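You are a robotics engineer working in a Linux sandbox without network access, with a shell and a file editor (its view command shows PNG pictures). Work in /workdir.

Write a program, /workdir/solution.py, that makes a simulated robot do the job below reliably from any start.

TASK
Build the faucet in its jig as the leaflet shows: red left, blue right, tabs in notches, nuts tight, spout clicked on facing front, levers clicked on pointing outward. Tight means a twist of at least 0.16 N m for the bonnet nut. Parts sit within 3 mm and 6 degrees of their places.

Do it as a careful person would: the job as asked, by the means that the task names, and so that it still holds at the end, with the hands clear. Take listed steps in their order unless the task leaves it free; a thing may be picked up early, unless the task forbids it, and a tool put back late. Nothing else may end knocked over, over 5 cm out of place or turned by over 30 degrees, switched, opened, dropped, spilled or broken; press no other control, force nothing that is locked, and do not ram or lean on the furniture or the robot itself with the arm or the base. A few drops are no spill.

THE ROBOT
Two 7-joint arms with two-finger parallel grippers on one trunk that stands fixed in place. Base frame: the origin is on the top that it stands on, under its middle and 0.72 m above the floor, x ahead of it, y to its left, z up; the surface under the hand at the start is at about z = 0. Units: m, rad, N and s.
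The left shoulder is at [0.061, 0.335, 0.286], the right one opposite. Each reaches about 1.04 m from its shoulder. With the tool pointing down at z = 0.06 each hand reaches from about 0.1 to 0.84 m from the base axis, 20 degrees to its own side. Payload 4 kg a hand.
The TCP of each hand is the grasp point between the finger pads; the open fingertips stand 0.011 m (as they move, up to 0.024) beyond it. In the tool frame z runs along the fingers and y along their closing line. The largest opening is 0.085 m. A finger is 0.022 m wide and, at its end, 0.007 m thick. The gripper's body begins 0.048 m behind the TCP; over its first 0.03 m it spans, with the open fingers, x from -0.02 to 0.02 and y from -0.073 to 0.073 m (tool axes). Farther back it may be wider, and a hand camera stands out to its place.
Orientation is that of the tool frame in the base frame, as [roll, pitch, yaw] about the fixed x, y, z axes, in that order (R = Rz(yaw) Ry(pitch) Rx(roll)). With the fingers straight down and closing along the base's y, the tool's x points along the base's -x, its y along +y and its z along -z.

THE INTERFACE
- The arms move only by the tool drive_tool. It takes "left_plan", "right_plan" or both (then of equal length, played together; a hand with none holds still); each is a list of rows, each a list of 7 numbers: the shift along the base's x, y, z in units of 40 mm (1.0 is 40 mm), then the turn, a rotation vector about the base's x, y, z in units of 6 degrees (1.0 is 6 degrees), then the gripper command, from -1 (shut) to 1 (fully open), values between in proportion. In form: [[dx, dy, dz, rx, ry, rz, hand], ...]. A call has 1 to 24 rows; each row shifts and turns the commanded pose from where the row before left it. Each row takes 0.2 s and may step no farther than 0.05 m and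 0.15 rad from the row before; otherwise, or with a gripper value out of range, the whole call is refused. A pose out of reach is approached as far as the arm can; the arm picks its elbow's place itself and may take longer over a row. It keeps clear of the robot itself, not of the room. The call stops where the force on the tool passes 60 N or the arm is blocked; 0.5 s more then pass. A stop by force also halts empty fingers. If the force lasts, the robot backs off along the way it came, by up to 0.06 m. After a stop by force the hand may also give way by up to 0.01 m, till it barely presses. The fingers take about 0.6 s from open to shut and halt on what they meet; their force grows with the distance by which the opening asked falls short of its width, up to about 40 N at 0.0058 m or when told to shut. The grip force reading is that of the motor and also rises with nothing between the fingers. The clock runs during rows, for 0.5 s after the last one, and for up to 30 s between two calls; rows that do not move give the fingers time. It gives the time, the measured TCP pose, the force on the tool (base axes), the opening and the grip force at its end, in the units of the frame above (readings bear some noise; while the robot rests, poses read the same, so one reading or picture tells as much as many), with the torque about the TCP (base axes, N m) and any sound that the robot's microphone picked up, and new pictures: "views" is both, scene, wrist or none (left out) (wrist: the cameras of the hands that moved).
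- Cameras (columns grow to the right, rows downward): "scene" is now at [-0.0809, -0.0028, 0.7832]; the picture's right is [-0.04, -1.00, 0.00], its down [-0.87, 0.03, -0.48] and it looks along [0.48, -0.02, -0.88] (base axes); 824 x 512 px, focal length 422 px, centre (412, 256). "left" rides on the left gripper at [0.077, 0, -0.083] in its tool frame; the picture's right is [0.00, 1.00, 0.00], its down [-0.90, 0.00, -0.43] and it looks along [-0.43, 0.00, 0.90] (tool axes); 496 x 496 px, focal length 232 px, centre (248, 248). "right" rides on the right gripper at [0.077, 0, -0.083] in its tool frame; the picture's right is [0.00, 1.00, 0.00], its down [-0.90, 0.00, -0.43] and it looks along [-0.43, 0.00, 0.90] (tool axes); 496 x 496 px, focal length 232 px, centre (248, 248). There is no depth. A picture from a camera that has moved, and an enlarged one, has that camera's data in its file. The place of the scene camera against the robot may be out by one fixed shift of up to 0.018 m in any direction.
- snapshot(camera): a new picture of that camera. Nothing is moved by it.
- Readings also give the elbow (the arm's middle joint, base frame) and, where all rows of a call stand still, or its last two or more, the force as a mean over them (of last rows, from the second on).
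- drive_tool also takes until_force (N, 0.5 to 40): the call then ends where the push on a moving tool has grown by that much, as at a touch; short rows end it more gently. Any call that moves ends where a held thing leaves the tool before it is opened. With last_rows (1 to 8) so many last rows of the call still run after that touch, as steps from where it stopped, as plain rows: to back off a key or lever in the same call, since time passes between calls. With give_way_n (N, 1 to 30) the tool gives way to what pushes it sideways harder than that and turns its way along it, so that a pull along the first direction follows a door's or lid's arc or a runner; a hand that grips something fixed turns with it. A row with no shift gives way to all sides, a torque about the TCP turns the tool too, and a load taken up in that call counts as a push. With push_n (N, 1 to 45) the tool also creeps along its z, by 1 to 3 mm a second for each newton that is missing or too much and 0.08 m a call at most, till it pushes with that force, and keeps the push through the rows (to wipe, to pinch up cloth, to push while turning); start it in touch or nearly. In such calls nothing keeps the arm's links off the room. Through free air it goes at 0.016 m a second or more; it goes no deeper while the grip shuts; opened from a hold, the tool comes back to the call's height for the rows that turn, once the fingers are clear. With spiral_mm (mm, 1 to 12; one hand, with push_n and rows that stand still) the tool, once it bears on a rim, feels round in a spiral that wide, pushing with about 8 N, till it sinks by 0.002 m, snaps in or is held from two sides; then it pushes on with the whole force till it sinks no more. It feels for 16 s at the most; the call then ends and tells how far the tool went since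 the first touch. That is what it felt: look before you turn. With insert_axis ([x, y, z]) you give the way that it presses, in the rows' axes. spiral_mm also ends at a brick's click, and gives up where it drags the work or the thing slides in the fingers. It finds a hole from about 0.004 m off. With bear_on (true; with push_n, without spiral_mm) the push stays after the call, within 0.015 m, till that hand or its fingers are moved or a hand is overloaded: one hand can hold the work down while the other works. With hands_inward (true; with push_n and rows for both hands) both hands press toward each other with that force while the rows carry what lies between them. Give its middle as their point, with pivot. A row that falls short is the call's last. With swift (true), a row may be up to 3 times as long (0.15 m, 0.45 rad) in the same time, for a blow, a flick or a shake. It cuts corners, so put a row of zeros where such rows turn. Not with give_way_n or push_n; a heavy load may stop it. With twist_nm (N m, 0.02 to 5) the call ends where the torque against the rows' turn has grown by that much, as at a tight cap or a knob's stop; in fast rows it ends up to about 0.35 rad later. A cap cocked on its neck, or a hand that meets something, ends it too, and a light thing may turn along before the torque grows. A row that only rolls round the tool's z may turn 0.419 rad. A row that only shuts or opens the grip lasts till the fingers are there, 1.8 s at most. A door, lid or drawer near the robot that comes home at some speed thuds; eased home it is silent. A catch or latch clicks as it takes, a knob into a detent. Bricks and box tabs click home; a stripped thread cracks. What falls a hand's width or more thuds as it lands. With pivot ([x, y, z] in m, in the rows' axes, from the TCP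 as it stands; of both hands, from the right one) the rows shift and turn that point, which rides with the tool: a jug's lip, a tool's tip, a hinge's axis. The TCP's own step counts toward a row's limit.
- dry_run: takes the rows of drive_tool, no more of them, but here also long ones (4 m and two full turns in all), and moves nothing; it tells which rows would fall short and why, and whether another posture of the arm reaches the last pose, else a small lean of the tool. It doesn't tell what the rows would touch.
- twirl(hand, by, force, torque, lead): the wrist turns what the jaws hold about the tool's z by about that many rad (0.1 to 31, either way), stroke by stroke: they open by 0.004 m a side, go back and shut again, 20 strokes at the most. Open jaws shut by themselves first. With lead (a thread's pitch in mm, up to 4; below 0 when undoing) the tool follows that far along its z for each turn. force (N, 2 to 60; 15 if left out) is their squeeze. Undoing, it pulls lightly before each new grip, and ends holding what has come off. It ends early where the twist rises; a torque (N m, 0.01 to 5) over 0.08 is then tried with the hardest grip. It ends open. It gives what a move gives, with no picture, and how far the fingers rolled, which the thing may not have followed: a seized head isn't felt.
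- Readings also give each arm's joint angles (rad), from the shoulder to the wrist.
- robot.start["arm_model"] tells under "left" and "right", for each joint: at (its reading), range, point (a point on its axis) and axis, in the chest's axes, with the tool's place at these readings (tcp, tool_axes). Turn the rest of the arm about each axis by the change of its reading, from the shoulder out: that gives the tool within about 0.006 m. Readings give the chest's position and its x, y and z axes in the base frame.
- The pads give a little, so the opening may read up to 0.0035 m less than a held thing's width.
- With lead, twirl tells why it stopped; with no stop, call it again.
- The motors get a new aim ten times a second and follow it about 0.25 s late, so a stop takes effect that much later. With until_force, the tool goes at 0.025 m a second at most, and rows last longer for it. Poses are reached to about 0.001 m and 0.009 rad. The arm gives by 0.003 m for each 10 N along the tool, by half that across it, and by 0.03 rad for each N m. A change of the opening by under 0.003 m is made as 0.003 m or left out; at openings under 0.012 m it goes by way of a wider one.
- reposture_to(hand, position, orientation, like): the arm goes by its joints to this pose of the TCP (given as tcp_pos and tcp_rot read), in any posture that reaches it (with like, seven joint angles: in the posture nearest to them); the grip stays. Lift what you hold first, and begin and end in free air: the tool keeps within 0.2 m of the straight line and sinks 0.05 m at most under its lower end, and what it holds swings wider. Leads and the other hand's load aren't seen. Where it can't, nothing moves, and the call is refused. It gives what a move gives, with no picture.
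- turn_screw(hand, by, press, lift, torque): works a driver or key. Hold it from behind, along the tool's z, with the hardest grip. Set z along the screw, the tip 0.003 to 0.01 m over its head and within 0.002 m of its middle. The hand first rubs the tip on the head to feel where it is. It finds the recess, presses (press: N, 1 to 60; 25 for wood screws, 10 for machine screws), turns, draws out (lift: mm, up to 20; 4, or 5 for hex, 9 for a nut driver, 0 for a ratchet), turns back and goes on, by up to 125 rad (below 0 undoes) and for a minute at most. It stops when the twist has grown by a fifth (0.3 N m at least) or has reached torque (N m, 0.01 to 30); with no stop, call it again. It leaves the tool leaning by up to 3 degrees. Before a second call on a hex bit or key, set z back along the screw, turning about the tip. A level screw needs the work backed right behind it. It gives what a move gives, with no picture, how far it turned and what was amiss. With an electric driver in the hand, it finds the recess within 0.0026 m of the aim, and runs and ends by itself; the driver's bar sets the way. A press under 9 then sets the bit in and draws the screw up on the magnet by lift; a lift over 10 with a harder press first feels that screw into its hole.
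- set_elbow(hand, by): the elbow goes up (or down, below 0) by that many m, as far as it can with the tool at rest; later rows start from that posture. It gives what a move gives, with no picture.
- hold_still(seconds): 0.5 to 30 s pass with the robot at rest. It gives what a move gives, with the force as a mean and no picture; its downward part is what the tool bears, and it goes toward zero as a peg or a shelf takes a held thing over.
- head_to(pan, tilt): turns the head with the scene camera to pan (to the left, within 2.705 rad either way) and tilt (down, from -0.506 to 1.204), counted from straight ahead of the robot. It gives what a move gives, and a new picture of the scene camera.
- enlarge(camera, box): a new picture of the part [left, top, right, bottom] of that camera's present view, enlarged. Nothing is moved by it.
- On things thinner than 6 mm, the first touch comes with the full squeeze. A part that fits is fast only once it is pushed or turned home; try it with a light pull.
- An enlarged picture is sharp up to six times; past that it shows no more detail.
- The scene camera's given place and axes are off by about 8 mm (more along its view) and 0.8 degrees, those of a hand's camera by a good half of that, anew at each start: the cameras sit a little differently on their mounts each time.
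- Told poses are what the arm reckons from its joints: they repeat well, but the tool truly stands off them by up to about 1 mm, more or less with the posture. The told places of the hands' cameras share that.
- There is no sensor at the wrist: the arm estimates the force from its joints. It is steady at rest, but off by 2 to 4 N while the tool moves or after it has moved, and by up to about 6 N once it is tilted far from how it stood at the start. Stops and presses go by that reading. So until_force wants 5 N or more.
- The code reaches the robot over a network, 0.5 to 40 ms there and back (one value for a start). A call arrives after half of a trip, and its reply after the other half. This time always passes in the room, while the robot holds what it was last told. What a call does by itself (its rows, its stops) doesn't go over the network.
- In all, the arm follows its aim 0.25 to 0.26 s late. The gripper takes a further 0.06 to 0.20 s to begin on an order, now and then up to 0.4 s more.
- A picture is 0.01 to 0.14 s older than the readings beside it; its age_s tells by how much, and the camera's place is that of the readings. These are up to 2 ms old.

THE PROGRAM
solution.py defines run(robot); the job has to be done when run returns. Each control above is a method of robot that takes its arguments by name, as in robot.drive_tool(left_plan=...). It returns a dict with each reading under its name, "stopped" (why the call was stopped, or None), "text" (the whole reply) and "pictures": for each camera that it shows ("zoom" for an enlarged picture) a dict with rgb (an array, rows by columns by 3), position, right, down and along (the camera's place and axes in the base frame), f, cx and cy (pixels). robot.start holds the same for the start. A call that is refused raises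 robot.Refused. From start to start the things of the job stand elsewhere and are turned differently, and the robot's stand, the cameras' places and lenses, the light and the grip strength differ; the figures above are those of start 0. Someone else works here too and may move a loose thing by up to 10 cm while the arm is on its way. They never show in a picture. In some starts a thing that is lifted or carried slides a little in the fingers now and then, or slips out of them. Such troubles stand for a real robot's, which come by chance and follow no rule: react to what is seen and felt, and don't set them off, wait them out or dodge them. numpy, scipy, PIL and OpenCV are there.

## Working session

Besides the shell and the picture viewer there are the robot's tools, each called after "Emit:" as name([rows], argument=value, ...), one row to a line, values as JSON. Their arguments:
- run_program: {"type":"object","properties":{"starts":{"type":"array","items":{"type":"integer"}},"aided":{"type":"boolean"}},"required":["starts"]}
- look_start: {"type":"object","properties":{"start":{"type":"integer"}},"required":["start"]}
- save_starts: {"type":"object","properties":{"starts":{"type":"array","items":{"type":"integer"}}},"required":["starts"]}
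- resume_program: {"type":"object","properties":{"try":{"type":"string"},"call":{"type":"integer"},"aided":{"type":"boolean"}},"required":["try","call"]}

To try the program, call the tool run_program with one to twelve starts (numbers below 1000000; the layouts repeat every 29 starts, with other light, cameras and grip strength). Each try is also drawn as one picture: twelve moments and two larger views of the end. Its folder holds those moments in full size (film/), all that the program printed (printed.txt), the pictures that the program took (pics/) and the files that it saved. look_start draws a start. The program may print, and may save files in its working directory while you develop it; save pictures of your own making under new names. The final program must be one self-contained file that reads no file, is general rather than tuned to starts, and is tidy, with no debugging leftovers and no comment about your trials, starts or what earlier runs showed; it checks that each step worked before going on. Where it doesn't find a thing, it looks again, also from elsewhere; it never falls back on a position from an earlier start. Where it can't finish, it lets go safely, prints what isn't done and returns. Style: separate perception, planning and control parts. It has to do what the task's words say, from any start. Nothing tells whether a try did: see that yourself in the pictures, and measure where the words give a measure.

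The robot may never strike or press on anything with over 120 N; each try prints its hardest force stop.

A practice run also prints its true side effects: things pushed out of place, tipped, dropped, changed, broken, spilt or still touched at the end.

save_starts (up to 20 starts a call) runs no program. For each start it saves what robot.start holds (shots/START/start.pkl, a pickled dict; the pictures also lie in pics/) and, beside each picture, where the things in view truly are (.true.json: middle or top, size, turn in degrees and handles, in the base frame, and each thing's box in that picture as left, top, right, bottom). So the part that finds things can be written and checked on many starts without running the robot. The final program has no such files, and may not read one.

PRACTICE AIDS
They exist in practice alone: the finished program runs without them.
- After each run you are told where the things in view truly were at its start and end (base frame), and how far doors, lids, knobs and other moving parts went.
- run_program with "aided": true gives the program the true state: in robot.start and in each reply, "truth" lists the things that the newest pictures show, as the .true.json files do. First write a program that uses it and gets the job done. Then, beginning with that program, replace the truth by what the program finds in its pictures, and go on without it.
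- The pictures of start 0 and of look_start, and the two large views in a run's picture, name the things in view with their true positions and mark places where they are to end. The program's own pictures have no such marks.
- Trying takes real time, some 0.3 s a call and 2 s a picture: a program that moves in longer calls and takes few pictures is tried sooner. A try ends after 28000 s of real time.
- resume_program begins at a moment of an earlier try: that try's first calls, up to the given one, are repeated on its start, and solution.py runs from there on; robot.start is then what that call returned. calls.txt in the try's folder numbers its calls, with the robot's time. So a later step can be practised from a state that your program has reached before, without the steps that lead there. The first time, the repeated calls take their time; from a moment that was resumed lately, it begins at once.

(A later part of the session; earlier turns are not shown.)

```bash
cd /workdir && ls && wc -l src/*.py && cat src/e_control.py
```

```text
__pycache__
build.sh
d1.npy
dev.py
faucet.py
lens.pkl
lg.sh
lib.py
loc.pkl
m2.py
m3.py
m4.py
meas.py
mont.py
pics
runs
shots
show.py
side.pkl
solution.py
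src
start0
t
t_cal.py
t_col.py
t_dbg.py
t_fall.py
t_loc.py
t_mat.py
t_plan.py
t_shape.py
t_side.py
t_sp.py
t_sur.py
tab.py
tail.py
v
   305 src/a_geometry.py
   291 src/b_shapes.py
   617 src/c_perception.py
   622 src/d_planning.py
   699 src/e_control.py
  2534 total


# ======================================================================================
# Control: moving an arm, and carrying the steps out.
# ======================================================================================

ATTEMPTS = 14              # moves spent on one place before it is given up
NUT_TORQUE = 0.35          # N m; comfortably over what the leaflet calls tight


class Setback(Exception):
    """Something did not go as planned; the step is looked at and tried again."""


class Impasse(Exception):
    """The job cannot go on."""


def enlarged(robot, camera, whole, local, radius):
    """An enlarged picture of the room round a point, which is given in the camera's frame."""
    size = np.array(whole.rgb.shape[1::-1])
    half = int(np.clip(whole.focal * radius / local[2], 25, size.min() / 2 - 1))
    corner = np.clip(whole.centre + whole.focal * local[:2] / local[2] - half, 0, size - 2 * half).astype(int)
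    box_ = [*corner.tolist(), *(corner + 2 * half).tolist()]
    return robot.enlarge(camera=camera, box=box_)['pictures']['zoom']


class Arm:
    """One arm with its gripper and camera."""
    EASY_JOINTS = np.radians([10, 28, -45, 82, 20, 80, -55])    # hand ahead, elbow up and a little out

    def __init__(self, robot, hand, reply):
        self.robot, self.hand = robot, hand
        self.reach, self.lens = Reach(robot.start, hand), Lens()
        self.reply, self.clicks = robot.start, 0
        self.whole_view = View(robot.start['pictures'][hand], self.lens)
        self.mount = inverse(self.pose) @ self.whole_view.pose
        self.reply = reply
        self.aim, self.command = self.state, 1.0
        self.easy_pose = to_pose([420, self.reach.side * 120, 340, 0, 0, 180])

    @property
    def pose(self):
        pose = shift(*np.multiply(self.reply[self.hand + '_tcp_pos'], 1000))
        pose[:3, :3] = Rotation.from_euler('xyz', self.reply[self.hand + '_tcp_rot']).as_matrix()
        return pose

    @property
    def joints(self):
        return np.degrees(self.reply[self.hand + '_joint angles'])

    @property
    def state(self):
        return self.reach.state(self.pose, self.joints[6])

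    @property
    def elbow(self):
        return np.multiply(self.reply[self.hand + '_elbow'], 1000)

    @property
    def forearm(self):
        wrist = apply(self.pose, -self.reach.wrist * UP)
        line = self.elbow - wrist
        pose = shift(*wrist) @ turn(*unit(np.cross(UP, line)) * angle_between(UP, line))
        return Thing(Shape(post(55, -55, np.linalg.norm(line), step=40)), pose)

    @property
    def is_contorted(self):
        """Whether the shoulder or the wrist has flipped over, so that joints run into their ends."""
        _, raising, upper_roll, _, lower_roll, bending, _ = self.joints
        return (abs(upper_roll) > (100 if raising < 0 else 155)
                or abs(lower_roll) > (90 if bending < 0 else 140))

    @property
    def opening(self):
        return self.reply[self.hand + '_opening'] * 1000

    @property
    def force(self):
        return np.array(self.reply[self.hand + '_ft_force'])

    def note(self, reply):
        self.reply = reply
        self.clicks += any(line.startswith('heard') and ('snap' in line or 'click' in line)
                           for line in reply['text'].splitlines())
        return reply['stopped']

    def rows(self, states):
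        poses = [to_pose(state) for state in [self.aim, *states]]
        return [np.r_[(second - first)[:3, 3] / 40, rotation_vector(second @ inverse(first)) / 6,
                      self.command].tolist() for first, second in itertools.pairwise(poses)]

    def drive(self, states, **options):
        """Pass through the states; give the reason if the arm was stopped."""
        for first in range(0, len(states), 24):
            chunk = states[first:first + 24]
            stopped = self.note(self.robot.drive_tool(**{self.hand + '_plan': self.rows(chunk)}, **options))
            self.aim = chunk[-1]
            if stopped or 'push_n' in options or 'out of reach' in self.reply['text']:
                self.aim = to_state(self.pose, self.aim[5] if not stopped else self.state[5])
                return stopped
        return None

    def move(self, pose, step=20.0, **options):
        """Go straight to a nearby pose."""
        return self.drive(between(self.aim, to_state(pose, self.aim[5]), step, 6), **options)

    def mind_elbow(self):
        """Bring the elbow back up if it has wandered, lest it swing out into the room."""
        if not -20 < self.reach.swivel(self.pose, self.elbow) < 60:
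            self.note(self.robot.set_elbow(hand=self.hand, by=0.1))
            self.aim = self.state

    def take_easy_posture(self):
        """Go by the joints to a high pose with room to move every way. The hand must be high already."""
        position = (self.easy_pose[:3, 3] / 1000).tolist()
        angles = Rotation.from_matrix(self.easy_pose[:3, :3]).as_euler('xyz').tolist()
        with contextlib.suppress(self.robot.Refused):
            self.note(self.robot.reposture_to(hand=self.hand, position=position, orientation=angles,
                                              like=self.EASY_JOINTS.tolist()))
            self.aim = self.state
        return self.reply['stopped']

    def follow(self, corners):
        """Go along a route, gently off and on at each corner, but not beyond a corner that is missed."""
        for corner in corners:
            self.mind_elbow()
            states = between(self.aim, corner, 38, 7.5)
            if len(states) > 2:
                states = [(self.aim + states[0]) / 2, *states[:-1], (states[-2] + corner) / 2, corner]
            stopped = self.drive(states)
            if stopped:
                return stopped
            if np.linalg.norm(self.aim - corner) > 8:
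                break
        for _ in range(4):
            if np.linalg.norm(self.pose[:3, 3] - self.aim[:3]) < 2:
                break
            before = self.pose[:3, 3]
            self.drive([self.aim])
            if np.linalg.norm(self.pose[:3, 3] - before) < 0.5:
                self.aim = self.state
        return None

    def park(self):
        """Lift the hand and take it out to its own side."""
        height = max(self.aim[2], 400)
        self.follow([np.r_[self.aim[:2], height, self.aim[3:]],
                     np.array([350, self.reach.side * 400, height, 0, 0, self.aim[5]])])

    def settle(self, pose, point, tolerance):
        """Bring the tool to a pose so that a point of its frame is where it should be."""
        for gain in (1.0, 0.7, 0.6, 0.5):
            miss = apply(pose, point) - apply(self.pose, point)
            twist = rotation_vector(pose @ inverse(self.pose))
            twist *= np.linalg.norm(twist) > 0.7
            if np.linalg.norm(miss * [1, 1, 0.6]) < tolerance and not twist.any():
                break
            pivot = apply(self.pose, point)
            change = shift(*(pivot + gain * miss)) @ turn(*gain * twist) @ shift(*-pivot)
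            stopped = self.move(change @ to_pose(self.aim))
            if stopped:
                return stopped
        return None

    def advance(self, vector, force, step=5.0):
        """Shift the tool till the push on it has grown by a force; give the reason if it was stopped."""
        return self.move(shift(*vector) @ to_pose(self.aim), step, until_force=force)

    def feel_for_hole(self):
        """Push down lightly and go round in a spiral till the held part sinks."""
        return self.drive([self.aim] * 6, push_n=8, insert_axis=[0, 0, -1], spiral_mm=3)

    def bear_down(self, force, depth):
        """Push down ever harder, till the tool has sunk that far, something clicks, or it stays put.

        The arm gives sideways under the load, and each step makes up for that to keep the push straight.
        """
        start, idle, clicks, stalls = self.pose[:3, 3], self.force, self.clicks, 0
        for _ in range(30):
            before, push = self.pose[:3, 3], self.force - idle
            if stalls > 2 or self.clicks > clicks or start[2] - before[2] >= depth:
                break
            sideways = 0.7 * (start - before)[:2] + 0.05 * push[:2]
            if self.move(shift(*sideways, -np.clip(0.35 * (force - push[2]), -2, 4)) @ to_pose(self.aim)):
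                break
            stalls += push[2] > force - 5 and before[2] - self.pose[2, 3] < 0.2
        self.move(self.pose)

    def grip(self, opening):
        self.command = float(np.clip(opening / 42.5 - 1, -1, 1))
        return self.drive([self.aim])

    def can_follow(self, poses):
        """Ask the robot whether the arm gets through these poses."""
        states = [self.aim, *[self.reach.state(pose) for pose in poses]]
        states = [state for pair in itertools.pairwise(states) for state in between(*pair, 250, 60)]
        try:
            reply = self.robot.dry_run(**{self.hand + '_plan': self.rows(states[:24])})
        except self.robot.Refused:
            return True
        return 'fall short' not in reply['text']

    def twirl(self, **options):
        stopped = self.note(self.robot.twirl(hand=self.hand, **options))
        self.aim, self.command = self.state, float(np.clip(self.opening / 42.5 - 1, -1, 1))
        return stopped

    def look(self, point, radius):
        """An enlarged picture of the room round a point."""
        local = apply(inverse(self.pose @ self.mount @ self.lens.offset), point)
        picture = enlarged(self.robot, self.hand, self.whole_view, local, radius)
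        return View(picture, self.lens, Thing(gripper_shape(round(self.opening)), self.pose))


class Builder:
    """Carries out the leaflet's steps with one arm, while the other stays out of the way."""

    def __init__(self, robot):
        self.robot, self.world = robot, World()
        self.places = leaflet_places(make_kinds())
        self.filled = {}                 # the part on each place that is done
        self.arm = self.head_view = None
        self.held = self.in_hand = None  # the part between the fingers, and its pose in the tool frame
        self.width = 0.0                 # its width there
        self.failed_grips = []           # tool poses in which a part could not be taken
        self.setbacks = Setback, robot.Refused, ValueError, cv2.error

    # ---- moving ----------------------------------------------------------------------

    def check_hold(self, stopped):
        if self.held and ('left the tool' in (stopped or '') or self.arm.opening < self.width - 5):
            self.world.loose.remove(self.held)
            self.held = None
            raise Setback('the part slipped out of the fingers')

    def check(self, stopped, what):
        self.check_hold(stopped)
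        if stopped:
            raise Setback(f'{what}: {stopped}')

    def go(self, state):
        """Go to a state if there is a free way; tell whether there was."""
        arm = self.arm
        for reserve in (0, 10, 20):
            route = plan_route(self.world, arm.reach, arm.aim, state, arm.opening, self.held, self.in_hand,
                               reserve)
            if route is None:
                break
            self.check(arm.follow(route), 'the hand was stopped on its way')
            if np.linalg.norm(arm.aim - state) < 30:
                return True
        return False

    def untangle(self):
        """Give a contorted arm its easy posture back, high over the table and with an empty hand."""
        arm = self.arm
        if arm.is_contorted and not self.held and self.go(np.r_[arm.easy_pose[:3, 3], arm.aim[3:]]):
            if np.linalg.norm((arm.pose - arm.easy_pose)[:3, 3] * [0.4, 0.4, 1]) < 50:
                self.check(arm.take_easy_posture(), 'the arm was stopped')

    def travel(self, pose):
        self.untangle()
        if not self.go(self.arm.reach.state(pose)):
            raise Setback('there is no free way for the hand')
        miss = inverse(pose) @ self.arm.pose
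        if np.linalg.norm(miss[:3, 3]) > 15 or np.linalg.norm(rotation_vector(miss)) > 10:
            raise Setback('the arm does not get there')

    def withdraw(self, opening):
        """Let go, and draw the fingers back the way they point."""
        if self.held:
            self.held.pose, self.held = self.arm.pose @ self.in_hand, None
        self.arm.grip(opening)
        self.arm.move(to_pose(self.arm.aim) @ shift(z=-BACK_OFF), 12)

    # ---- looking ---------------------------------------------------------------------

    def find_kit(self):
        """Find the board with the head's camera, and choose the arm that is in front of the faucet."""
        reply, arms = self.robot.start, []
        for hand in ('left', 'right'):
            arms.append(Arm(self.robot, hand, reply))
            arms[-1].park()
            reply = arms[-1].reply
        for pan, tilt in ((0, 1.05), (0.3, 0.95), (-0.3, 0.95), (0, 1.2)):
            self.head_view = View(self.robot.head_to(pan=pan, tilt=tilt)['pictures']['scene'], Lens())
            self.world.put_board(shift(420))
            if find_board(self.world, [self.head_view], 200, around(60), 4) > 0.3:
                self.arm = arms[0] if self.world.body.pose[1, 1] < 0 else arms[1]
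                return self.check(self.arm.take_easy_posture(), 'the arm was stopped')
        raise Impasse('the board is not in sight')

    def views_from(self, stops):
        """Pictures from those of the stops (tool pose, aim, radius) to which there is a way."""
        arm, views = self.arm, []
        for tool, point, radius in stops:
            self.untangle()
            if self.go(arm.reach.state(tool)):
                if arm.opening < 80:
                    arm.grip(85)
                views.append(arm.look(point, radius))
        return views

    def wide_views(self, round_):
        return self.views_from(plan_sweep(self.world, self.arm.reach, self.arm.pose, round_))

    def close_views(self, thing, radius):
        tools = plan_views(self.world, self.arm.reach, self.arm.mount, thing, self.arm.pose, radius)
        return self.views_from([(tool, thing.middle, radius) for tool in tools])

    def learn_kit(self):
        """Measure the board and the body with the hand's camera, and the cameras' own errors."""
        world, seeming = self.world, self.world.board.pose
        for round_ in range(3):
            wide = self.wide_views(round_)
            balance_colours(world, wide)
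            find_board(world, wide, 45, [-3, 0, 3], 1.5)
            close = self.views_from(plan_calibration(world))
< truncated lines 365-432 >
...[0].hand, arm.forearm]).mean() > 0.3:
                local = apply(inverse(head.pose), part.middle)
                picture = enlarged(self.robot, 'scene', head, local, part.shape.radius + 40)
                views.append(View(picture, head.lens, views[0].hand))
            share = fit_in_hand(part, views, self.width)
            if share > 0.6 * LEAST_QUALITY:
                self.in_hand = inverse(arm.pose) @ part.pose
            if share > LEAST_QUALITY and np.linalg.norm((part.pose - before)[:3, 3]) < 6:
                break
        return views[0]

    # ---- handling --------------------------------------------------------------------

    def is_possible(self, part, transfer):
        """Whether the arm gets through a transfer, with a grip that has not failed before."""
        first, last = part.pose @ transfer.grasp.pose, transfer.goal @ transfer.grasp.pose
        for tool in self.failed_grips:
            change = inverse(tool) @ first
            if np.linalg.norm(change[:3, 3]) < 6 and np.linalg.norm(rotation_vector(change)) < 12:
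                return False
        return self.arm.can_follow([first @ shift(z=-BACK_OFF), first, shift(z=60) @ first,
                                    shift(z=60) @ last, last, last @ shift(z=-BACK_OFF)])

    def take(self, part, transfer):
        """Grip a part, after a last look from just above. For a flat one the fingers feel for the floor."""
        arm, grasp, before, others = self.arm, transfer.grasp, part.pose, self.world.things(but=part)
        self.failed_grips.append(part.pose @ grasp.pose)
        part.misses += 1
        arm.grip(transfer.opening)
        self.travel(part.pose @ grasp.pose @ shift(z=-BACK_OFF))
        view = arm.look(part.middle, min(part.shape.radius, 60) + 14)
        fit(part, [view], [1, 1, 0.3, 0.5, 0.5, 1.5], others, start=1.5)
        moved = np.linalg.norm((part.pose - before)[:3, 3])
        if moved > 3.5 or quality(part, [view], others) < 0.4 * LEAST_QUALITY:
            part.pose = before
            raise Setback('the part is no longer where it was')
        tool, tips = part.pose @ grasp.pose, [0, 0, fingertip(grasp.width)]
        self.check(arm.settle(tool @ shift(z=-BACK_OFF), tips, 1.0), 'the hand was stopped above the part')
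        flat = np.ptp(part.points[:, 2]) < 7 and apply(tool, tips)[2] > part.points[:, 2].min()
        stopped = arm.advance((BACK_OFF + 4 * flat) * tool[:3, 2], 9)
        if stopped and np.linalg.norm(arm.pose[:3, 3] - tool[:3, 3]) > 2.5 + 2 * flat:
            arm.move(tool @ shift(z=-BACK_OFF), 12)
            raise Setback('the fingers met something on their way to the part')
        if flat and stopped:
            arm.move(arm.pose @ shift(z=fingertip(arm.opening) - fingertip(grasp.width)))
        else:
            arm.settle(tool, tips, 0.8)
        arm.grip(0)
        if not grasp.width - 4 < arm.opening < grasp.width + 2:
            self.withdraw(transfer.opening)
            raise Setback('the fingers did not close on the part')
        self.failed_grips.pop()
        self.held, self.width, part.misses = part, grasp.width, 0
        self.in_hand = shift(*(inverse(arm.pose) @ tool)[:3, 3] * [1, 0, 1]) @ inverse(grasp.pose)

    def lift(self, height):
        start = to_pose(self.arm.aim)
        for rise, step in ((min(height, 12), 4), (height, 12)):
            self.check(self.arm.move(shift(z=rise) @ start, step), 'the part could not be lifted')

    def hold_at(self, pose):
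        """Bring the held part to a pose."""
        stopped = self.arm.settle(pose @ inverse(self.in_hand), self.in_hand[:3, 3], 0.55)
        self.check(stopped, 'the part was stopped')

    def set_down(self, goal, release):
        """Put the held part down in a free spot."""
        part = self.held
        self.travel(shift(z=25) @ goal @ inverse(self.in_hand))
        self.look_in_hand()
        self.hold_at(shift(z=8) @ goal)
        self.check_hold(self.arm.advance([0, 0, -9.5], 5, step=2))
        self.withdraw(release)
        part.staged = True

    def height_over(self, place):
        return place.error(self.world, self.arm.pose @ self.in_hand)[1]

    def push_on(self, place):
        """Lower the held part on to its place till it meets resistance."""
        self.check_hold(self.arm.advance([0, 0, -self.height_over(place) - 2], 6, step=4))

    def carry(self, place, transfer):
        """Bring the held part upright over its place; give the transfer, which is new if the part swung."""
        for _ in range(3):
            self.travel(shift(z=place.entry + 12) @ transfer.goal @ inverse(self.in_hand))
            self.look_in_hand()
            if lean(self.arm.pose @ self.in_hand) < 10:
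                return transfer
            grasp = Grasp(self.held.shape, inverse(self.in_hand) @ shift(y=self.in_hand[1, 3]), self.width, 0)
            transfer = plan_onward(self.world, self.arm.reach, self.held, place, grasp)
            if transfer is None:
                break
        raise Setback('the part has swung too far between the fingers')

    def insert(self, place, turned):
        """Put the held part on its place, turned by that much; feel for the way if it lands on a rim."""
        for attempt in range(4):
            home = place.nearest(self.world, self.arm.pose @ self.in_hand)
            self.hold_at(shift(z=place.entry + 4) @ home @ turn(z=turned))
            self.push_on(place)
            if self.height_over(place) > place.engaged:
                self.look_in_hand()
            if self.height_over(place) > place.engaged and attempt > 0:
                self.arm.feel_for_hole()
                self.push_on(place)
            if self.height_over(place) <= place.engaged:
                return
            self.lift(place.entry + 5 - self.height_over(place))
            refit_body(self.world, [self.look_in_hand()])
        raise Setback('the part does not go on to its place')

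    def screw_tight(self):
        """Turn the held nut till the twist rises; tell whether it did."""
        for _ in range(4):
            stopped = self.arm.twirl(by=31, force=15, torque=NUT_TORQUE, lead=1.5)
            if stopped:
                return 'rose to the torque' in stopped
        return False

    def drive_home(self, place, release):
        """Push or screw the held part home, and let go of it.

        Under a hard push a part slides between the pads, till the fingertips or the palm bear on it.
        """
        arm, part = self.arm, self.held
        if place.finish == 'screw':
            part.fast = self.screw_tight()
            self.in_hand = inverse(arm.pose) @ place.nearest(self.world, part.pose)
        elif place.push and angle_between(arm.pose[:3, 2], -UP) < 15:
            arm.bear_down(place.push, self.height_over(place) + (12 if place.finish == 'click' else 2))
        self.withdraw(release)

    def press(self, part, place):
        """Turn a part right under the shut fingertips, and press it on till it clicks."""
        arm = self.arm
        tool = plan_touch(self.world, arm.reach, part)
        arm.grip(0)
        self.travel(shift(z=15) @ tool)
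        arm.settle(shift(z=6) @ tool, [0, 0, fingertip(0)], 0.8)
        arm.advance([0, 0, -10], 6, step=3)
        turned, touching = place.error(self.world, part.pose)[3], shift(z=-2) @ to_pose(arm.aim)
        if abs(turned) > 1.5:
            arm.move(touching)
            arm.move(touching @ turn(z=turned))
        arm.bear_down(50, place.engaged + 3)
        arm.move(shift(z=25) @ tool, 10)

    def rework(self, part, place):
        """Take hold of a part that is on its place, turn it right and drive it home.

        A nut that has gone tight short of home sits askew, and is undone first.
        """
        goal = place.nearest(self.world, part.pose)
        transfer = plan_transfer(self.world, self.arm.reach, part, grasps(part, 0), lambda grasp: [(0, goal)],
                                 functools.partial(self.is_possible, part))
        if transfer is None:
            self.failed_grips = []
            raise Setback('the fingers cannot get at the part')
        self.take(part, transfer)
        if place.finish == 'screw' and part.fast:
            part.fast = False
            self.arm.twirl(by=-8, force=30, lead=-1.5)
            return self.withdraw(transfer.release)
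        self.hold_at(shift(z=max(self.height_over(place), 0) + 0.5) @ goal)
        self.push_on(place)
        self.drive_home(place, transfer.release)

    def make_room(self, part):
        """Move the loose part that is nearest to another one out of its way, or else that one itself."""
        world = self.world
        gaps = {other: other.distance(part.points, 70.0).min() for other in world.loose
                if other is not part and other.kind.steadiness and not other.staged}
        other = min(gaps, key=gaps.get, default=None)
        if other and gaps[other] < 70 and self.inspect(other):
            transfer = plan_standing(world, self.arm.reach, other, functools.partial(self.is_possible, other))
            other.staged = True
            if transfer:
                self.take(other, transfer)
                self.lift(LIFT)
                return self.set_down(transfer.goal, transfer.release)
        push = plan_push(world, self.arm.reach, part)
        if push:
            self.push_along(part, *push)

    def push_along(self, part, tool, stroke):
        """Set the shut fingertips down behind a part, and push it gently."""
        arm = self.arm
        arm.grip(0)
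        self.travel(tool @ shift(z=-BACK_OFF))
        arm.settle(tool @ shift(z=-BACK_OFF), [0, 0, fingertip(0)], 1.0)
        if arm.advance(BACK_OFF * tool[:3, 2], 9):
            arm.move(shift(z=1) @ arm.pose)
        if np.linalg.norm((arm.pose - tool)[:3, 3]) < 4:
            arm.advance(stroke, 9)
            part.pose = shift(*(arm.pose - tool)[:2, 3]) @ part.pose
        arm.move(to_pose(arm.aim) @ shift(z=-BACK_OFF), 12)

    # ---- the steps -------------------------------------------------------------------

    def fetch(self, place):
        """Move a loose part one move nearer to a place; give the part if it is on that place now."""
        world = self.world
        if place.kind in self.missing():
            self.survey(place)
        home = apply(world.body.pose, place.home[:3, 3])
        part = min((part for part in world.loose if part.kind is place.kind),
                   key=lambda part: np.linalg.norm(part.middle - home) / (1 + 3 * part.staged))
        if part.misses > 2 or not self.inspect(part):
            world.loose.remove(part)
            world.phantoms.append(part)
            raise Setback('the part is not where it was expected')
        if place.holds(world, part.pose):
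            return part
        allowed = functools.partial(self.is_possible, part)
        transfer, mounts = plan_step(world, self.arm.reach, part, place, allowed)
        if transfer is None:
            self.failed_grips = []
            self.make_room(part)
            raise Setback('the fingers cannot get at the part')
        self.take(part, transfer)
        part.fast = False
        self.lift(LIFT)
        if not mounts:
            self.set_down(transfer.goal, transfer.release)
            return None
        transfer = self.carry(place, transfer)
        self.insert(place, place.error(world, transfer.goal)[3])
        self.drive_home(place, transfer.release)
        return part

    def fill(self, place):
        """Get a part home at a place, and see that it is."""
        world, part = self.world, None
        for _ in range(ATTEMPTS):
            clicks = self.arm.clicks
            try:
                if part is None:
                    part = self.fetch(place)
                elif place.finish == 'click' and not place.push and abs(place.error(world, part.pose)[3]) < 4:
                    self.press(part, place)
                else:
                    self.rework(part, place)
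                if part is None:
                    continue
                part.fast |= place.finish == 'press' or place.finish == 'click' and self.arm.clicks > clicks
                if not self.examine(part, place, place.engaged):
                    raise Setback('the part is not to be seen at its place')
                if not place.holds(world, part.pose):
                    part = None
                elif place.is_met(world, part.pose) and (part.fast or not place.finish):
                    world.loose.remove(part)
                    world.mounted.append(part)
                    part.pose, self.filled[place] = place.nearest(world, part.pose), part
                    return
            except self.setbacks as setback:
                print(f'{place.name}: {setback}')
                self.make_safe()
                part = None
        raise Impasse(f'the {place.name} could not be fitted')

    def make_safe(self):
        """Put down what the hand holds, and get the hand into free air."""
        arm, world, part = self.arm, self.world, self.held
        if part:
            part.pose = arm.pose @ self.in_hand
            goal = world.resting(part.shape, placed(part.pose, 0), free_spots(world, arm.reach, part)[0])
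            try:
                self.lift(LIFT)
                self.set_down(goal, self.width + 12)
            except self.setbacks:
                if self.held:
                    arm.advance([0, 0, -arm.pose[2, 3]], 6)
                    self.withdraw(self.width + 8)
        elif min(Obstacles(world, world.things()).hand_room(arm.pose, arm.opening)) < Obstacles.AMPLE:
            arm.move(to_pose(arm.aim) @ shift(z=-BACK_OFF), 12)

    def review(self, place):
        """See that a part is still right after the later steps; if it is not, fit it again."""
        world, part = self.world, self.filled[place]
        for _ in range(2):
            if self.examine(part, place, place.engaged) and place.is_met(world, part.pose):
                return
        world.mounted.remove(part)
        world.loose.append(self.filled.pop(place))
        self.fill(place)

    def build(self):
        self.find_kit()
        self.learn_kit()
        if self.missing():
            self.survey(self.places[0])
        for place in self.places:
            self.fill(place)
        for place in self.places[-4:-1]:
            self.review(place)

    def finish(self):
        """Take the hand clear, and tell what is not done."""
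        for step in (self.make_safe, self.arm.park) if self.arm else ():
            with contextlib.suppress(*self.setbacks):
                step()
        left = [place.name for place in self.places if place not in self.filled]
        print('Not fitted: ' + ', '.join(left) if left else 'The faucet is built.')


def run(robot):
    builder = Builder(robot)
    try:
        builder.build()
    except Exception as trouble:
        print(f'Giving up: {trouble}')
    builder.finish()
```

```bash
cd /workdir && sed -n 300,385p src/e_control.py
```

```text
                if arm.opening < 80:
                    arm.grip(85)
                views.append(arm.look(point, radius))
        return views

    def wide_views(self, round_):
        return self.views_from(plan_sweep(self.world, self.arm.reach, self.arm.pose, round_))

    def close_views(self, thing, radius):
        tools = plan_views(self.world, self.arm.reach, self.arm.mount, thing, self.arm.pose, radius)
        return self.views_from([(tool, thing.middle, radius) for tool in tools])

    def learn_kit(self):
        """Measure the board and the body with the hand's camera, and the cameras' own errors."""
        world, seeming = self.world, self.world.board.pose
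        for round_ in range(3):
            wide = self.wide_views(round_)
            balance_colours(world, wide)
            find_board(world, wide, 45, [-3, 0, 3], 1.5)
            close = self.views_from(plan_calibration(world))
            if calibrate(world, close, wide) > 0.5:
                align_lens(world, self.head_view, seeming)
                world.loose = spot_parts(world, wide, self.missing())
                return
        raise Impasse('the faucet body could not be measured')

    def missing(self):
        """The kinds of the parts that are still needed and whose whereabouts are not known."""
        wanted = [place.kind for place in self.places if place not in self.filled]
        for part in self.world.loose:
            wanted.remove(part.kind)
        return wanted

    def survey(self, place):
        """Look for the missing parts, from elsewhere too, till they are found or one for a place is."""
        world = self.world
        for round_ in range(6):
            views = self.wide_views(round_)
            world.loose = [part for part in world.loose if still_there(world, views, part)]
            for fallen in (False, True):
                world.loose += spot_parts(world, views, self.missing(), fallen)
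            if round_ == 0 and place.kind in self.missing():
                self.look_on(place)
            if place.kind in self.missing():
                world.loose += spot_parts(world, views, [place.kind], fallen=True, leaning=True)
            if not self.missing() or round_ >= 2 and any(part.kind is place.kind for part in world.loose):
                return
            if round_ == 2:
                world.phantoms = []
        raise Impasse(f'no loose {place.kind.name} is to be seen')

    def look_on(self, place):
        """See whether a missing part has come to lie on its place."""
        part = Part(place.kind, place.poses(self.world)[0])
        if self.examine(part, place, place.entry, 1.3 * LEAST_QUALITY):
            self.world.loose.append(part)

    def inspect(self, part):
        """Measure a loose part from close by; tell whether it is there."""
        return measure(self.world, part, self.close_views(part, part.shape.radius + 22))

    def examine(self, part, place, highest, least=LEAST_QUALITY):
        """Measure the body, and a part at its place or up to some height over it; tell if it is there."""
        world, scene = self.world, joined(part, self.world.body)
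        views = self.close_views(scene, scene.shape.radius + 4)
        refit_body(world, views, but=part)
        home = place.nearest(world, part.pose) @ turn(z=place.error(world, part.pose)[3])
        spins = (-14, -7, 0, 7, 14) if place.period else around(5, 60) if place.finish == 'screw' else (0,)
        levels = [[shift(z=z) @ home @ turn(z=spin) for spin in spins] for z in np.arange(0, highest, 7.5)]
        heights, others = np.arange(-1.5, 6.1, 1.5), world.things(but=part)
        share, seen = max((locate(world, part.kind, views, poses, 3, heights, others) for poses in levels),
                          key=lambda found: found[0])
        if share > least:
            part.pose = seen.pose
        return share > least

    def look_in_hand(self):
        """Measure how the held part sits between the fingers, again if it has moved much; give the view.

        The hand's camera sees a long part end on, so the head's camera helps with it.
        """
        arm, part, head = self.arm, self.held, self.head_view
        for widening in (16, 28, 20):
            part.pose = before = arm.pose @ self.in_hand
            aim = apply(before, part.shape.middle * [0, 0, 0.8])
            views = [arm.look(aim, min(part.shape.radius, 55) + widening)]
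```

```bash
cd /workdir && sed -n 1,330p src/d_planning.py
```

```text
# ======================================================================================
# Planning: the leaflet's steps, grasps, viewpoints and routes.
# ======================================================================================

DOWN = np.diag([-1.0, 1.0, -1.0, 1.0])      # the tool with its fingers straight down
BACK_OFF = 45.0                             # the hand comes in from this far along its own axis
LIFT = 30.0                                 # and takes a part straight up by this much
STRIDE = 8.0                                # a push is planned in steps of this length


@dataclass(eq=False)
class Place:
    """Where a part belongs on the body. Heights count from where it is home."""
    name: str
    kind: Kind
    home: np.ndarray       # its pose in the body's frame
    entry: float           # above this height it is free of what it goes on
    engaged: float         # below this height it has found its way
    period: float = 0      # it may be turned by multiples of this; at will, if 0
    finish: str = ''       # 'press' home, press till it goes 'click', or 'screw' tight
    push: float = 0        # the force with which the fingers that hold it may push it on, N

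    def poses(self, world):
        spins = around(round(360 / self.period)) if self.period else around(24)
        return [world.body.pose @ self.home @ turn(z=spin) for spin in spins]

    def error(self, world, pose):
        """How far a pose is off: sideways, in height, leaning, and turned."""
        local = inverse(world.body.pose @ self.home) @ pose
        centre = apply(local, self.kind.shape.middle * UP) - self.kind.shape.middle * UP
        turned = wrap(heading(levelled(local)[:3, 0]), self.period) if self.period else 0.0
        return np.hypot(*centre[:2]), centre[2], lean(local), turned

    def nearest(self, world, pose):
        """The home pose that is least turned from a pose."""
        home = world.body.pose @ self.home
        spin = heading(levelled(inverse(home) @ pose)[:3, 0])
        return home @ turn(z=spin - self.error(world, pose)[3])

    def holds(self, world, pose):
        sideways, height, leaning, _ = self.error(world, pose)
        return sideways < 6 and -4 < height < self.engaged + 1.5 and leaning < 12

    def is_met(self, world, pose):
        sideways, height, leaning, turned = self.error(world, pose)
        highest = 1.5 if self.finish == 'press' else 2.4
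        return sideways < 3 and -3.5 < height < highest and leaning < 6 and abs(turned) < 5


def leaflet_places(kinds):
    """The places in the order of the leaflet's steps."""
    def one(name, kind, home, **details):
        return [Place(name, kinds[kind], home, **details)]

    def pair(kind, height, spins=(0, 0), **details):
        sides = ('left', 'red', -SEAT_X), ('right', 'blue', SEAT_X)
        return [Place(f'{side} {kind.split()[-1]}', kinds[kind.format(colour)],
                      shift(x, 0, height) @ turn(z=spin), **details)
                for (side, colour, x), spin in zip(sides, spins)]

    return (pair('{} cartridge', DECK_TOP, (90, 90), entry=26, engaged=21, period=180,
                 finish='press', push=50)
            + pair('ring', 90, entry=34, engaged=8)
            + pair('nut', 81, entry=43, engaged=8.5, finish='screw')
            + one('collar', 'collar', shift(0, 0, DECK_TOP), entry=40, engaged=5)
            + pair('bell', DECK_TOP, entry=60, engaged=4)
            + one('lift rod', 'rod', shift(0, GUIDE_Y, DECK_TOP), entry=24, engaged=6)
            + one('spout', 'spout', shift(0, 0, 86) @ turn(z=-90), entry=18, engaged=7, period=360,
                  finish='click', push=50)
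            + pair('{} lever', 112.5, (180, 0), entry=12, engaged=5, period=360, finish='click'))


def to_state(pose, near):
    """A tool pose as position, swing of its axis from straight down, and twist near a value."""
    swing = unit(np.cross(-UP, pose[:3, 2])) * angle_between(pose[:3, 2], -UP)
    twist = heading((turn(*-swing) @ pose @ DOWN)[:3, 0])
    return np.r_[pose[:3, 3], swing[:2], near + wrap(twist - near)]


def to_pose(state):
    return shift(*state[:3]) @ turn(*state[3:5]) @ turn(z=state[5]) @ DOWN


class Reach:
    """Which tool poses an arm takes with ease."""
    NEAREST = 248          # the least span from shoulder to wrist
    MOST_ROLL, MOST_BEND = 173, 114

    def __init__(self, start, hand):
        model = start['arm_model'][hand]
        joints = np.array(model['point']) * 1000
        self.side = 1 if hand == 'left' else -1
        self.shoulder = joints[1] @ start['chest axes'] + np.array(start['chest position']) * 1000
        self.upper, self.lower = np.linalg.norm(joints[[3, 5]] - joints[[1, 3]], axis=1)
        self.wrist = np.linalg.norm(np.array(model['tcp']) * 1000 - joints[5])

    def arm_line(self, pose):
        return pose[:3, 3] - self.wrist * pose[:3, 2] - self.shoulder

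    def state(self, pose, last_joint=0.0):
        """The state of a pose, on the branch of twist that goes with that angle of the last joint."""
        return to_state(pose, heading(self.arm_line(pose)) + self.side * (180 - last_joint))

    def roll(self, state):
        """About how far the last joint is from its middle."""
        return state[5] - heading(self.arm_line(to_pose(state))) - self.side * 180

    def swivel(self, pose, elbow):
        """How far the elbow has swung outward from its highest place."""
        outward = self.side * unit(np.cross(UP, self.arm_line(pose)))
        upward = self.side * np.cross(unit(self.arm_line(pose)), outward)
        return heading(np.array([upward, outward]) @ (elbow - self.shoulder))

    def forearm(self, pose):
        """Its direction, with the elbow at its highest."""
        line = self.arm_line(pose)
        span = np.linalg.norm(line)
        along = min((span ** 2 + self.upper ** 2 - self.lower ** 2) / (2 * span), self.upper)
        upward = unit(UP - line * line[2] / span ** 2)
        return unit(line * (1 - along / span) - np.sqrt(self.upper ** 2 - along ** 2) * upward)

    def bend(self, pose):
        return angle_between(self.forearm(pose), pose[:3, 2])

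    def strain(self, pose):
        """A cost that grows toward the arm's limits and toward a straight wrist; infinite beyond them."""
        line = self.arm_line(pose)
        span = np.linalg.norm(line)
        slack = self.upper + self.lower - 6 - span
        behind = pose[0, 3] < (-100 if self.side * pose[1, 3] > 30 else 50)
        if slack < 0 or span < self.NEAREST or pose[2, 2] > -0.4 or behind:
            return np.inf
        forearm, roll = self.forearm(pose), abs(self.roll(self.state(pose)))
        bend = angle_between(forearm, pose[:3, 2])
        droop = heading(np.array([forearm, np.cross(unit(np.cross(UP, line)), forearm)]) @ pose[:3, 2])
        if bend > self.MOST_BEND or droop < -5 or roll > self.MOST_ROLL:
            return np.inf
        return (2 * ramp(slack, 30, 0) + 2 * ramp(bend, 100, self.MOST_BEND) + 3 * ramp(droop, 30, 0)
                + 2 * ramp(roll, 125, 160) + 4 * ramp(roll, 155, self.MOST_ROLL) + roll / 400)


@functools.cache
def hand_points(opening):
    """Points on the hand, and the extra room that each wants: none at the fingertips."""
    points = gripper_shape(opening).points
    return points, 6 * ramp(-points[:, 2], 10, 130)


class Obstacles:
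    """What the hand and its load must miss, with a box round each solid for a quick first test."""
    AMPLE = 8.0            # more room than this is not measured

    def __init__(self, world, things):
        self.world, self.solids, clouds = world, [], []
        for thing in things:
            back = inverse(thing.pose)
            self.solids += [(solid, inward @ back)
                            for (solid, _), inward in zip(thing.shape.pieces, thing.shape.inverses)]
            clouds += [apply(thing.pose, cloud) for cloud in thing.shape.clouds]
        self.low = np.array([cloud.min(0) for cloud in clouds]) - 1.5 * self.AMPLE
        self.high = np.array([cloud.max(0) for cloud in clouds]) + 1.5 * self.AMPLE

    def room(self, points, margins=None):
        """The points' least distance from the things, and from the floor."""
        order = np.argsort(points[:, 2])
        points, margins = points[order], np.zeros(len(points)) if margins is None else margins[order]
        counts = np.searchsorted(points[:, 2], self.high[:, 2])
        low, high = np.minimum.accumulate(points)[counts - 1], np.maximum.accumulate(points)[counts - 1]
        gap = self.AMPLE
        for index in np.flatnonzero((counts > 0) & (low < self.high).all(1) & (high > self.low).all(1)):
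            (solid, back), count = self.solids[index], counts[index]
            gap = min(gap, np.min(solid.distance(apply(back, points[:count])) - margins[:count]))
        count = np.searchsorted(points[:, 2], points[0, 2] + MAT_TOP + self.AMPLE)
        return gap, np.min(points[:count, 2] - self.world.floor(points[:count], 2.5) - margins[:count])

    def hand_room(self, tool, opening):
        points, margins = hand_points(round(opening))
        return self.room(apply(tool, points), margins)


@dataclass(eq=False)
class Grasp:
    shape: Shape
    pose: np.ndarray       # of the tool, in the part's frame
    width: float
    cost: float

    def openings(self):
        """The openings with which the fingers get round the part, widest first, and the room left."""
        def room(opening, back):
            hand = apply(self.pose @ shift(z=-back), hand_points(round(opening))[0])
            return self.shape.distance(hand, 8.0).min()

        if room(self.width + 2, 0) < -1.5:
            return []
        found = [(opening, room(opening, 8)) for opening in np.clip(np.add(self.width, [14, 9, 6]), 14, 85)]
        return [(opening, gap) for opening, gap in found if gap > 0.5]


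def access(obstacles, reach, tool, grasp):
    """The cost of the hand's coming to, gripping and leaving a part, and the opening for it.

    What lies just under the fingers counts as floor, and may be nearer than what is beside them.
    """
    strain = reach.strain(tool) + reach.strain(tool @ shift(z=-BACK_OFF)) / 2
    if strain == np.inf or not grasp.openings:
        return np.inf, None
    floor = min(obstacles.hand_room(tool, grasp.width))
    if floor < 0.2:
        return np.inf, None
    shut = min(obstacles.hand_room(shift(z=rise) @ tool, grasp.width)[0] for rise in (4, LIFT))
    best, chosen = 0.8, None
    for opening, own in grasp.openings:
        gap = min(shut, own + 1.5)
        for back, credit in ((0, 4), (4, 1), (20, 1), (BACK_OFF, 1)):
            if gap > best:
                gap = min(gap, credit * obstacles.hand_room(tool @ shift(z=-back), opening)[0])
        if gap > best:
            best, chosen = gap, opening
    if chosen is None:
        return np.inf, None
    tilt = angle_between(tool[:3, 2], -UP)
    return strain + tilt / 40 + 0.35 * max(5 - best, 0) ** 2 + 1.5 * max(2 - floor, 0), chosen


def waist_grasps(part, waist, pitches, offsets=(0,)):
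    """The grasps across a waist, with the hand at these angles to its axis and the pads so far off centre."""
    frame, square, extra = np.eye(4), 0, 0
    if waist.crosswise is not None:
        frame, square, extra = waist.crosswise, 90, 2 + waist.low / 14
    level = heading((part.pose @ frame)[2, :3]) if lean(part.pose @ frame) > 8 else 0.0
    spins = waist.spins or {level + spin: 0 for spin in around(24)}
    anchor = min(waist.tip + 10, (max(waist.tip, waist.low) + waist.high) / 2)
    axis = apply(frame, np.outer(np.linspace(waist.low, waist.high, 30), UP))
    wanted = min(waist.high - max(waist.tip, waist.low), 16)
    pitches = {sign * pitch for pitch in pitches for sign in (1, -1)} - {-180}
    for pitch, spin, offset in itertools.product(pitches, spins, offsets):
        pose = frame @ shift(z=anchor) @ turn(z=spin) @ turn(y=pitch) @ DOWN @ shift(offset)
        on_pad = apply(inverse(pose), axis)
        for less in (0, 1.3, 2.8, 4.1, 5.8, 8, 10.5) if (part.pose @ pose)[2, 2] < -0.4 else ():
            depth = anchor - waist.tip - less
            between_pads = (np.abs(on_pad[:, 0]) < 10.5) & (on_pad[:, 2] < depth - 0.3)
            covered = between_pads.mean() * (waist.high - waist.low)
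            if covered > 0.45 * wanted:
                cost = extra + spins[spin] + abs(abs(pitch) - square) / 25 + 4 * max(1 - covered / wanted, 0)
                tool = pose @ shift(z=depth - fingertip(waist.width))
                yield Grasp(part.shape, tool, waist.width, cost + 0.12 * less + 0.5 * abs(offset))


def end_grasps(part):
    """The grasps by the two ends of a part that lies."""
    length, level = part.shape.high[2], heading(part.pose[2, :3])
    for sign, roll, depth in itertools.product((1, -1), range(-30, 31, 10), (6, 3.5)):
        pose = shift(z=length / 2) @ turn(z=level + roll) @ turn(y=90) @ turn(z=90 * sign) @ DOWN
        cost = 6 + abs(roll) / 20 - depth / 3
        yield Grasp(part.shape, pose @ shift(z=depth - fingertip(length)), length, cost)


def grasps(part, pitch_limit=None):
    """All the ways to take a part; with a limit, only those that suit for mounting it."""
    kind, pitches = part.kind, (0, 10, 20, 30, 40, 50, 60, 75, 90, 105, 120, 135, 150, 180)
    if pitch_limit is not None:
        pitches = [pitch for pitch in pitches if pitch <= pitch_limit]
        return [grasp for waist in kind.waists if waist.mounts for grasp in waist_grasps(part, waist, pitches)]
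    found = [grasp for waist in kind.waists for grasp in waist_grasps(part, waist, pitches, (0, 4, -4))]
    return found + list(end_grasps(part) if 70 < lean(part.pose) < 110 and part.shape.high[2] < 80 else ())


@dataclass
class Transfer:
    grasp: Grasp
    opening: float         # of the fingers on the way in
    goal: np.ndarray       # where the part goes
    release: float         # the opening with which it is let go
    cost: float


def plan_transfer(world, reach, part, options, goals_for, allowed=lambda transfer: True):
    """A cheap way to take a part with one of the grasps and to put it at one of that grasp's goals.

    goals_for(grasp) lists them as (cost, pose). The search is best first, with a guess for the
    costs that have not been worked out yet.
    """
    obstacles, guess, known = Obstacles(world, world.things(but=part)), 0.7, {}

    def access_at(pose, grasp):
        tool = pose @ grasp.pose
        key = (*np.round(tool[:3], 2).flat, grasp.width, len(grasp.openings))
        if key not in known:
            known[key] = access(obstacles, reach, tool, grasp)
        return known[key]

    def stages(grasp):
        """Give ever better estimates of a grasp's cost, and then its transfer."""
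        yield grasp.cost + reach.strain(part.pose @ grasp.pose) + 2 * guess, None
        taking, opening = access_at(part.pose, grasp)
        taking += grasp.cost
        yield taking + guess, None
        best = Transfer(grasp, opening, None, 0, np.inf)
        goals = [(cost + reach.strain(goal @ grasp.pose), cost, goal) for cost, goal in goals_for(grasp)]
        for least, cost, goal in sorted(goals, key=lambda item: item[0]):
            if taking + least + guess >= best.cost:
                break
            yield taking + least + guess, None
            leaving, release = access_at(shift(z=2 - min(part.kind.waists[0].tip, 0)) @ goal, grasp)
            if taking + cost + leaving < best.cost:
                best = Transfer(grasp, opening, goal, release, taking + cost + leaving)
        yield best.cost, best

    queue = sorted((grasp.cost + 2 * guess, k, stages(grasp), None) for k, grasp in enumerate(options))
    refusals = 0
    while queue and queue[0][0] < np.inf and refusals < 20:
        _, index, estimates, transfer = heapq.heappop(queue)
        if transfer is None:
            cost, transfer = next(estimates)
            heapq.heappush(queue, (cost, index, estimates, transfer))
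        elif allowed(transfer):
            return transfer
        else:
            refusals += 1
    return None


def free_spots(world, reach, part, count=3):
    """Places on the mat or the table near it with most room round them."""
    rows = -215, -60, -20, 20, 60
    spots = apply(world.board.pose, [(x, y, 0) for x in range(-240, 241, 30) for y in rows])
```

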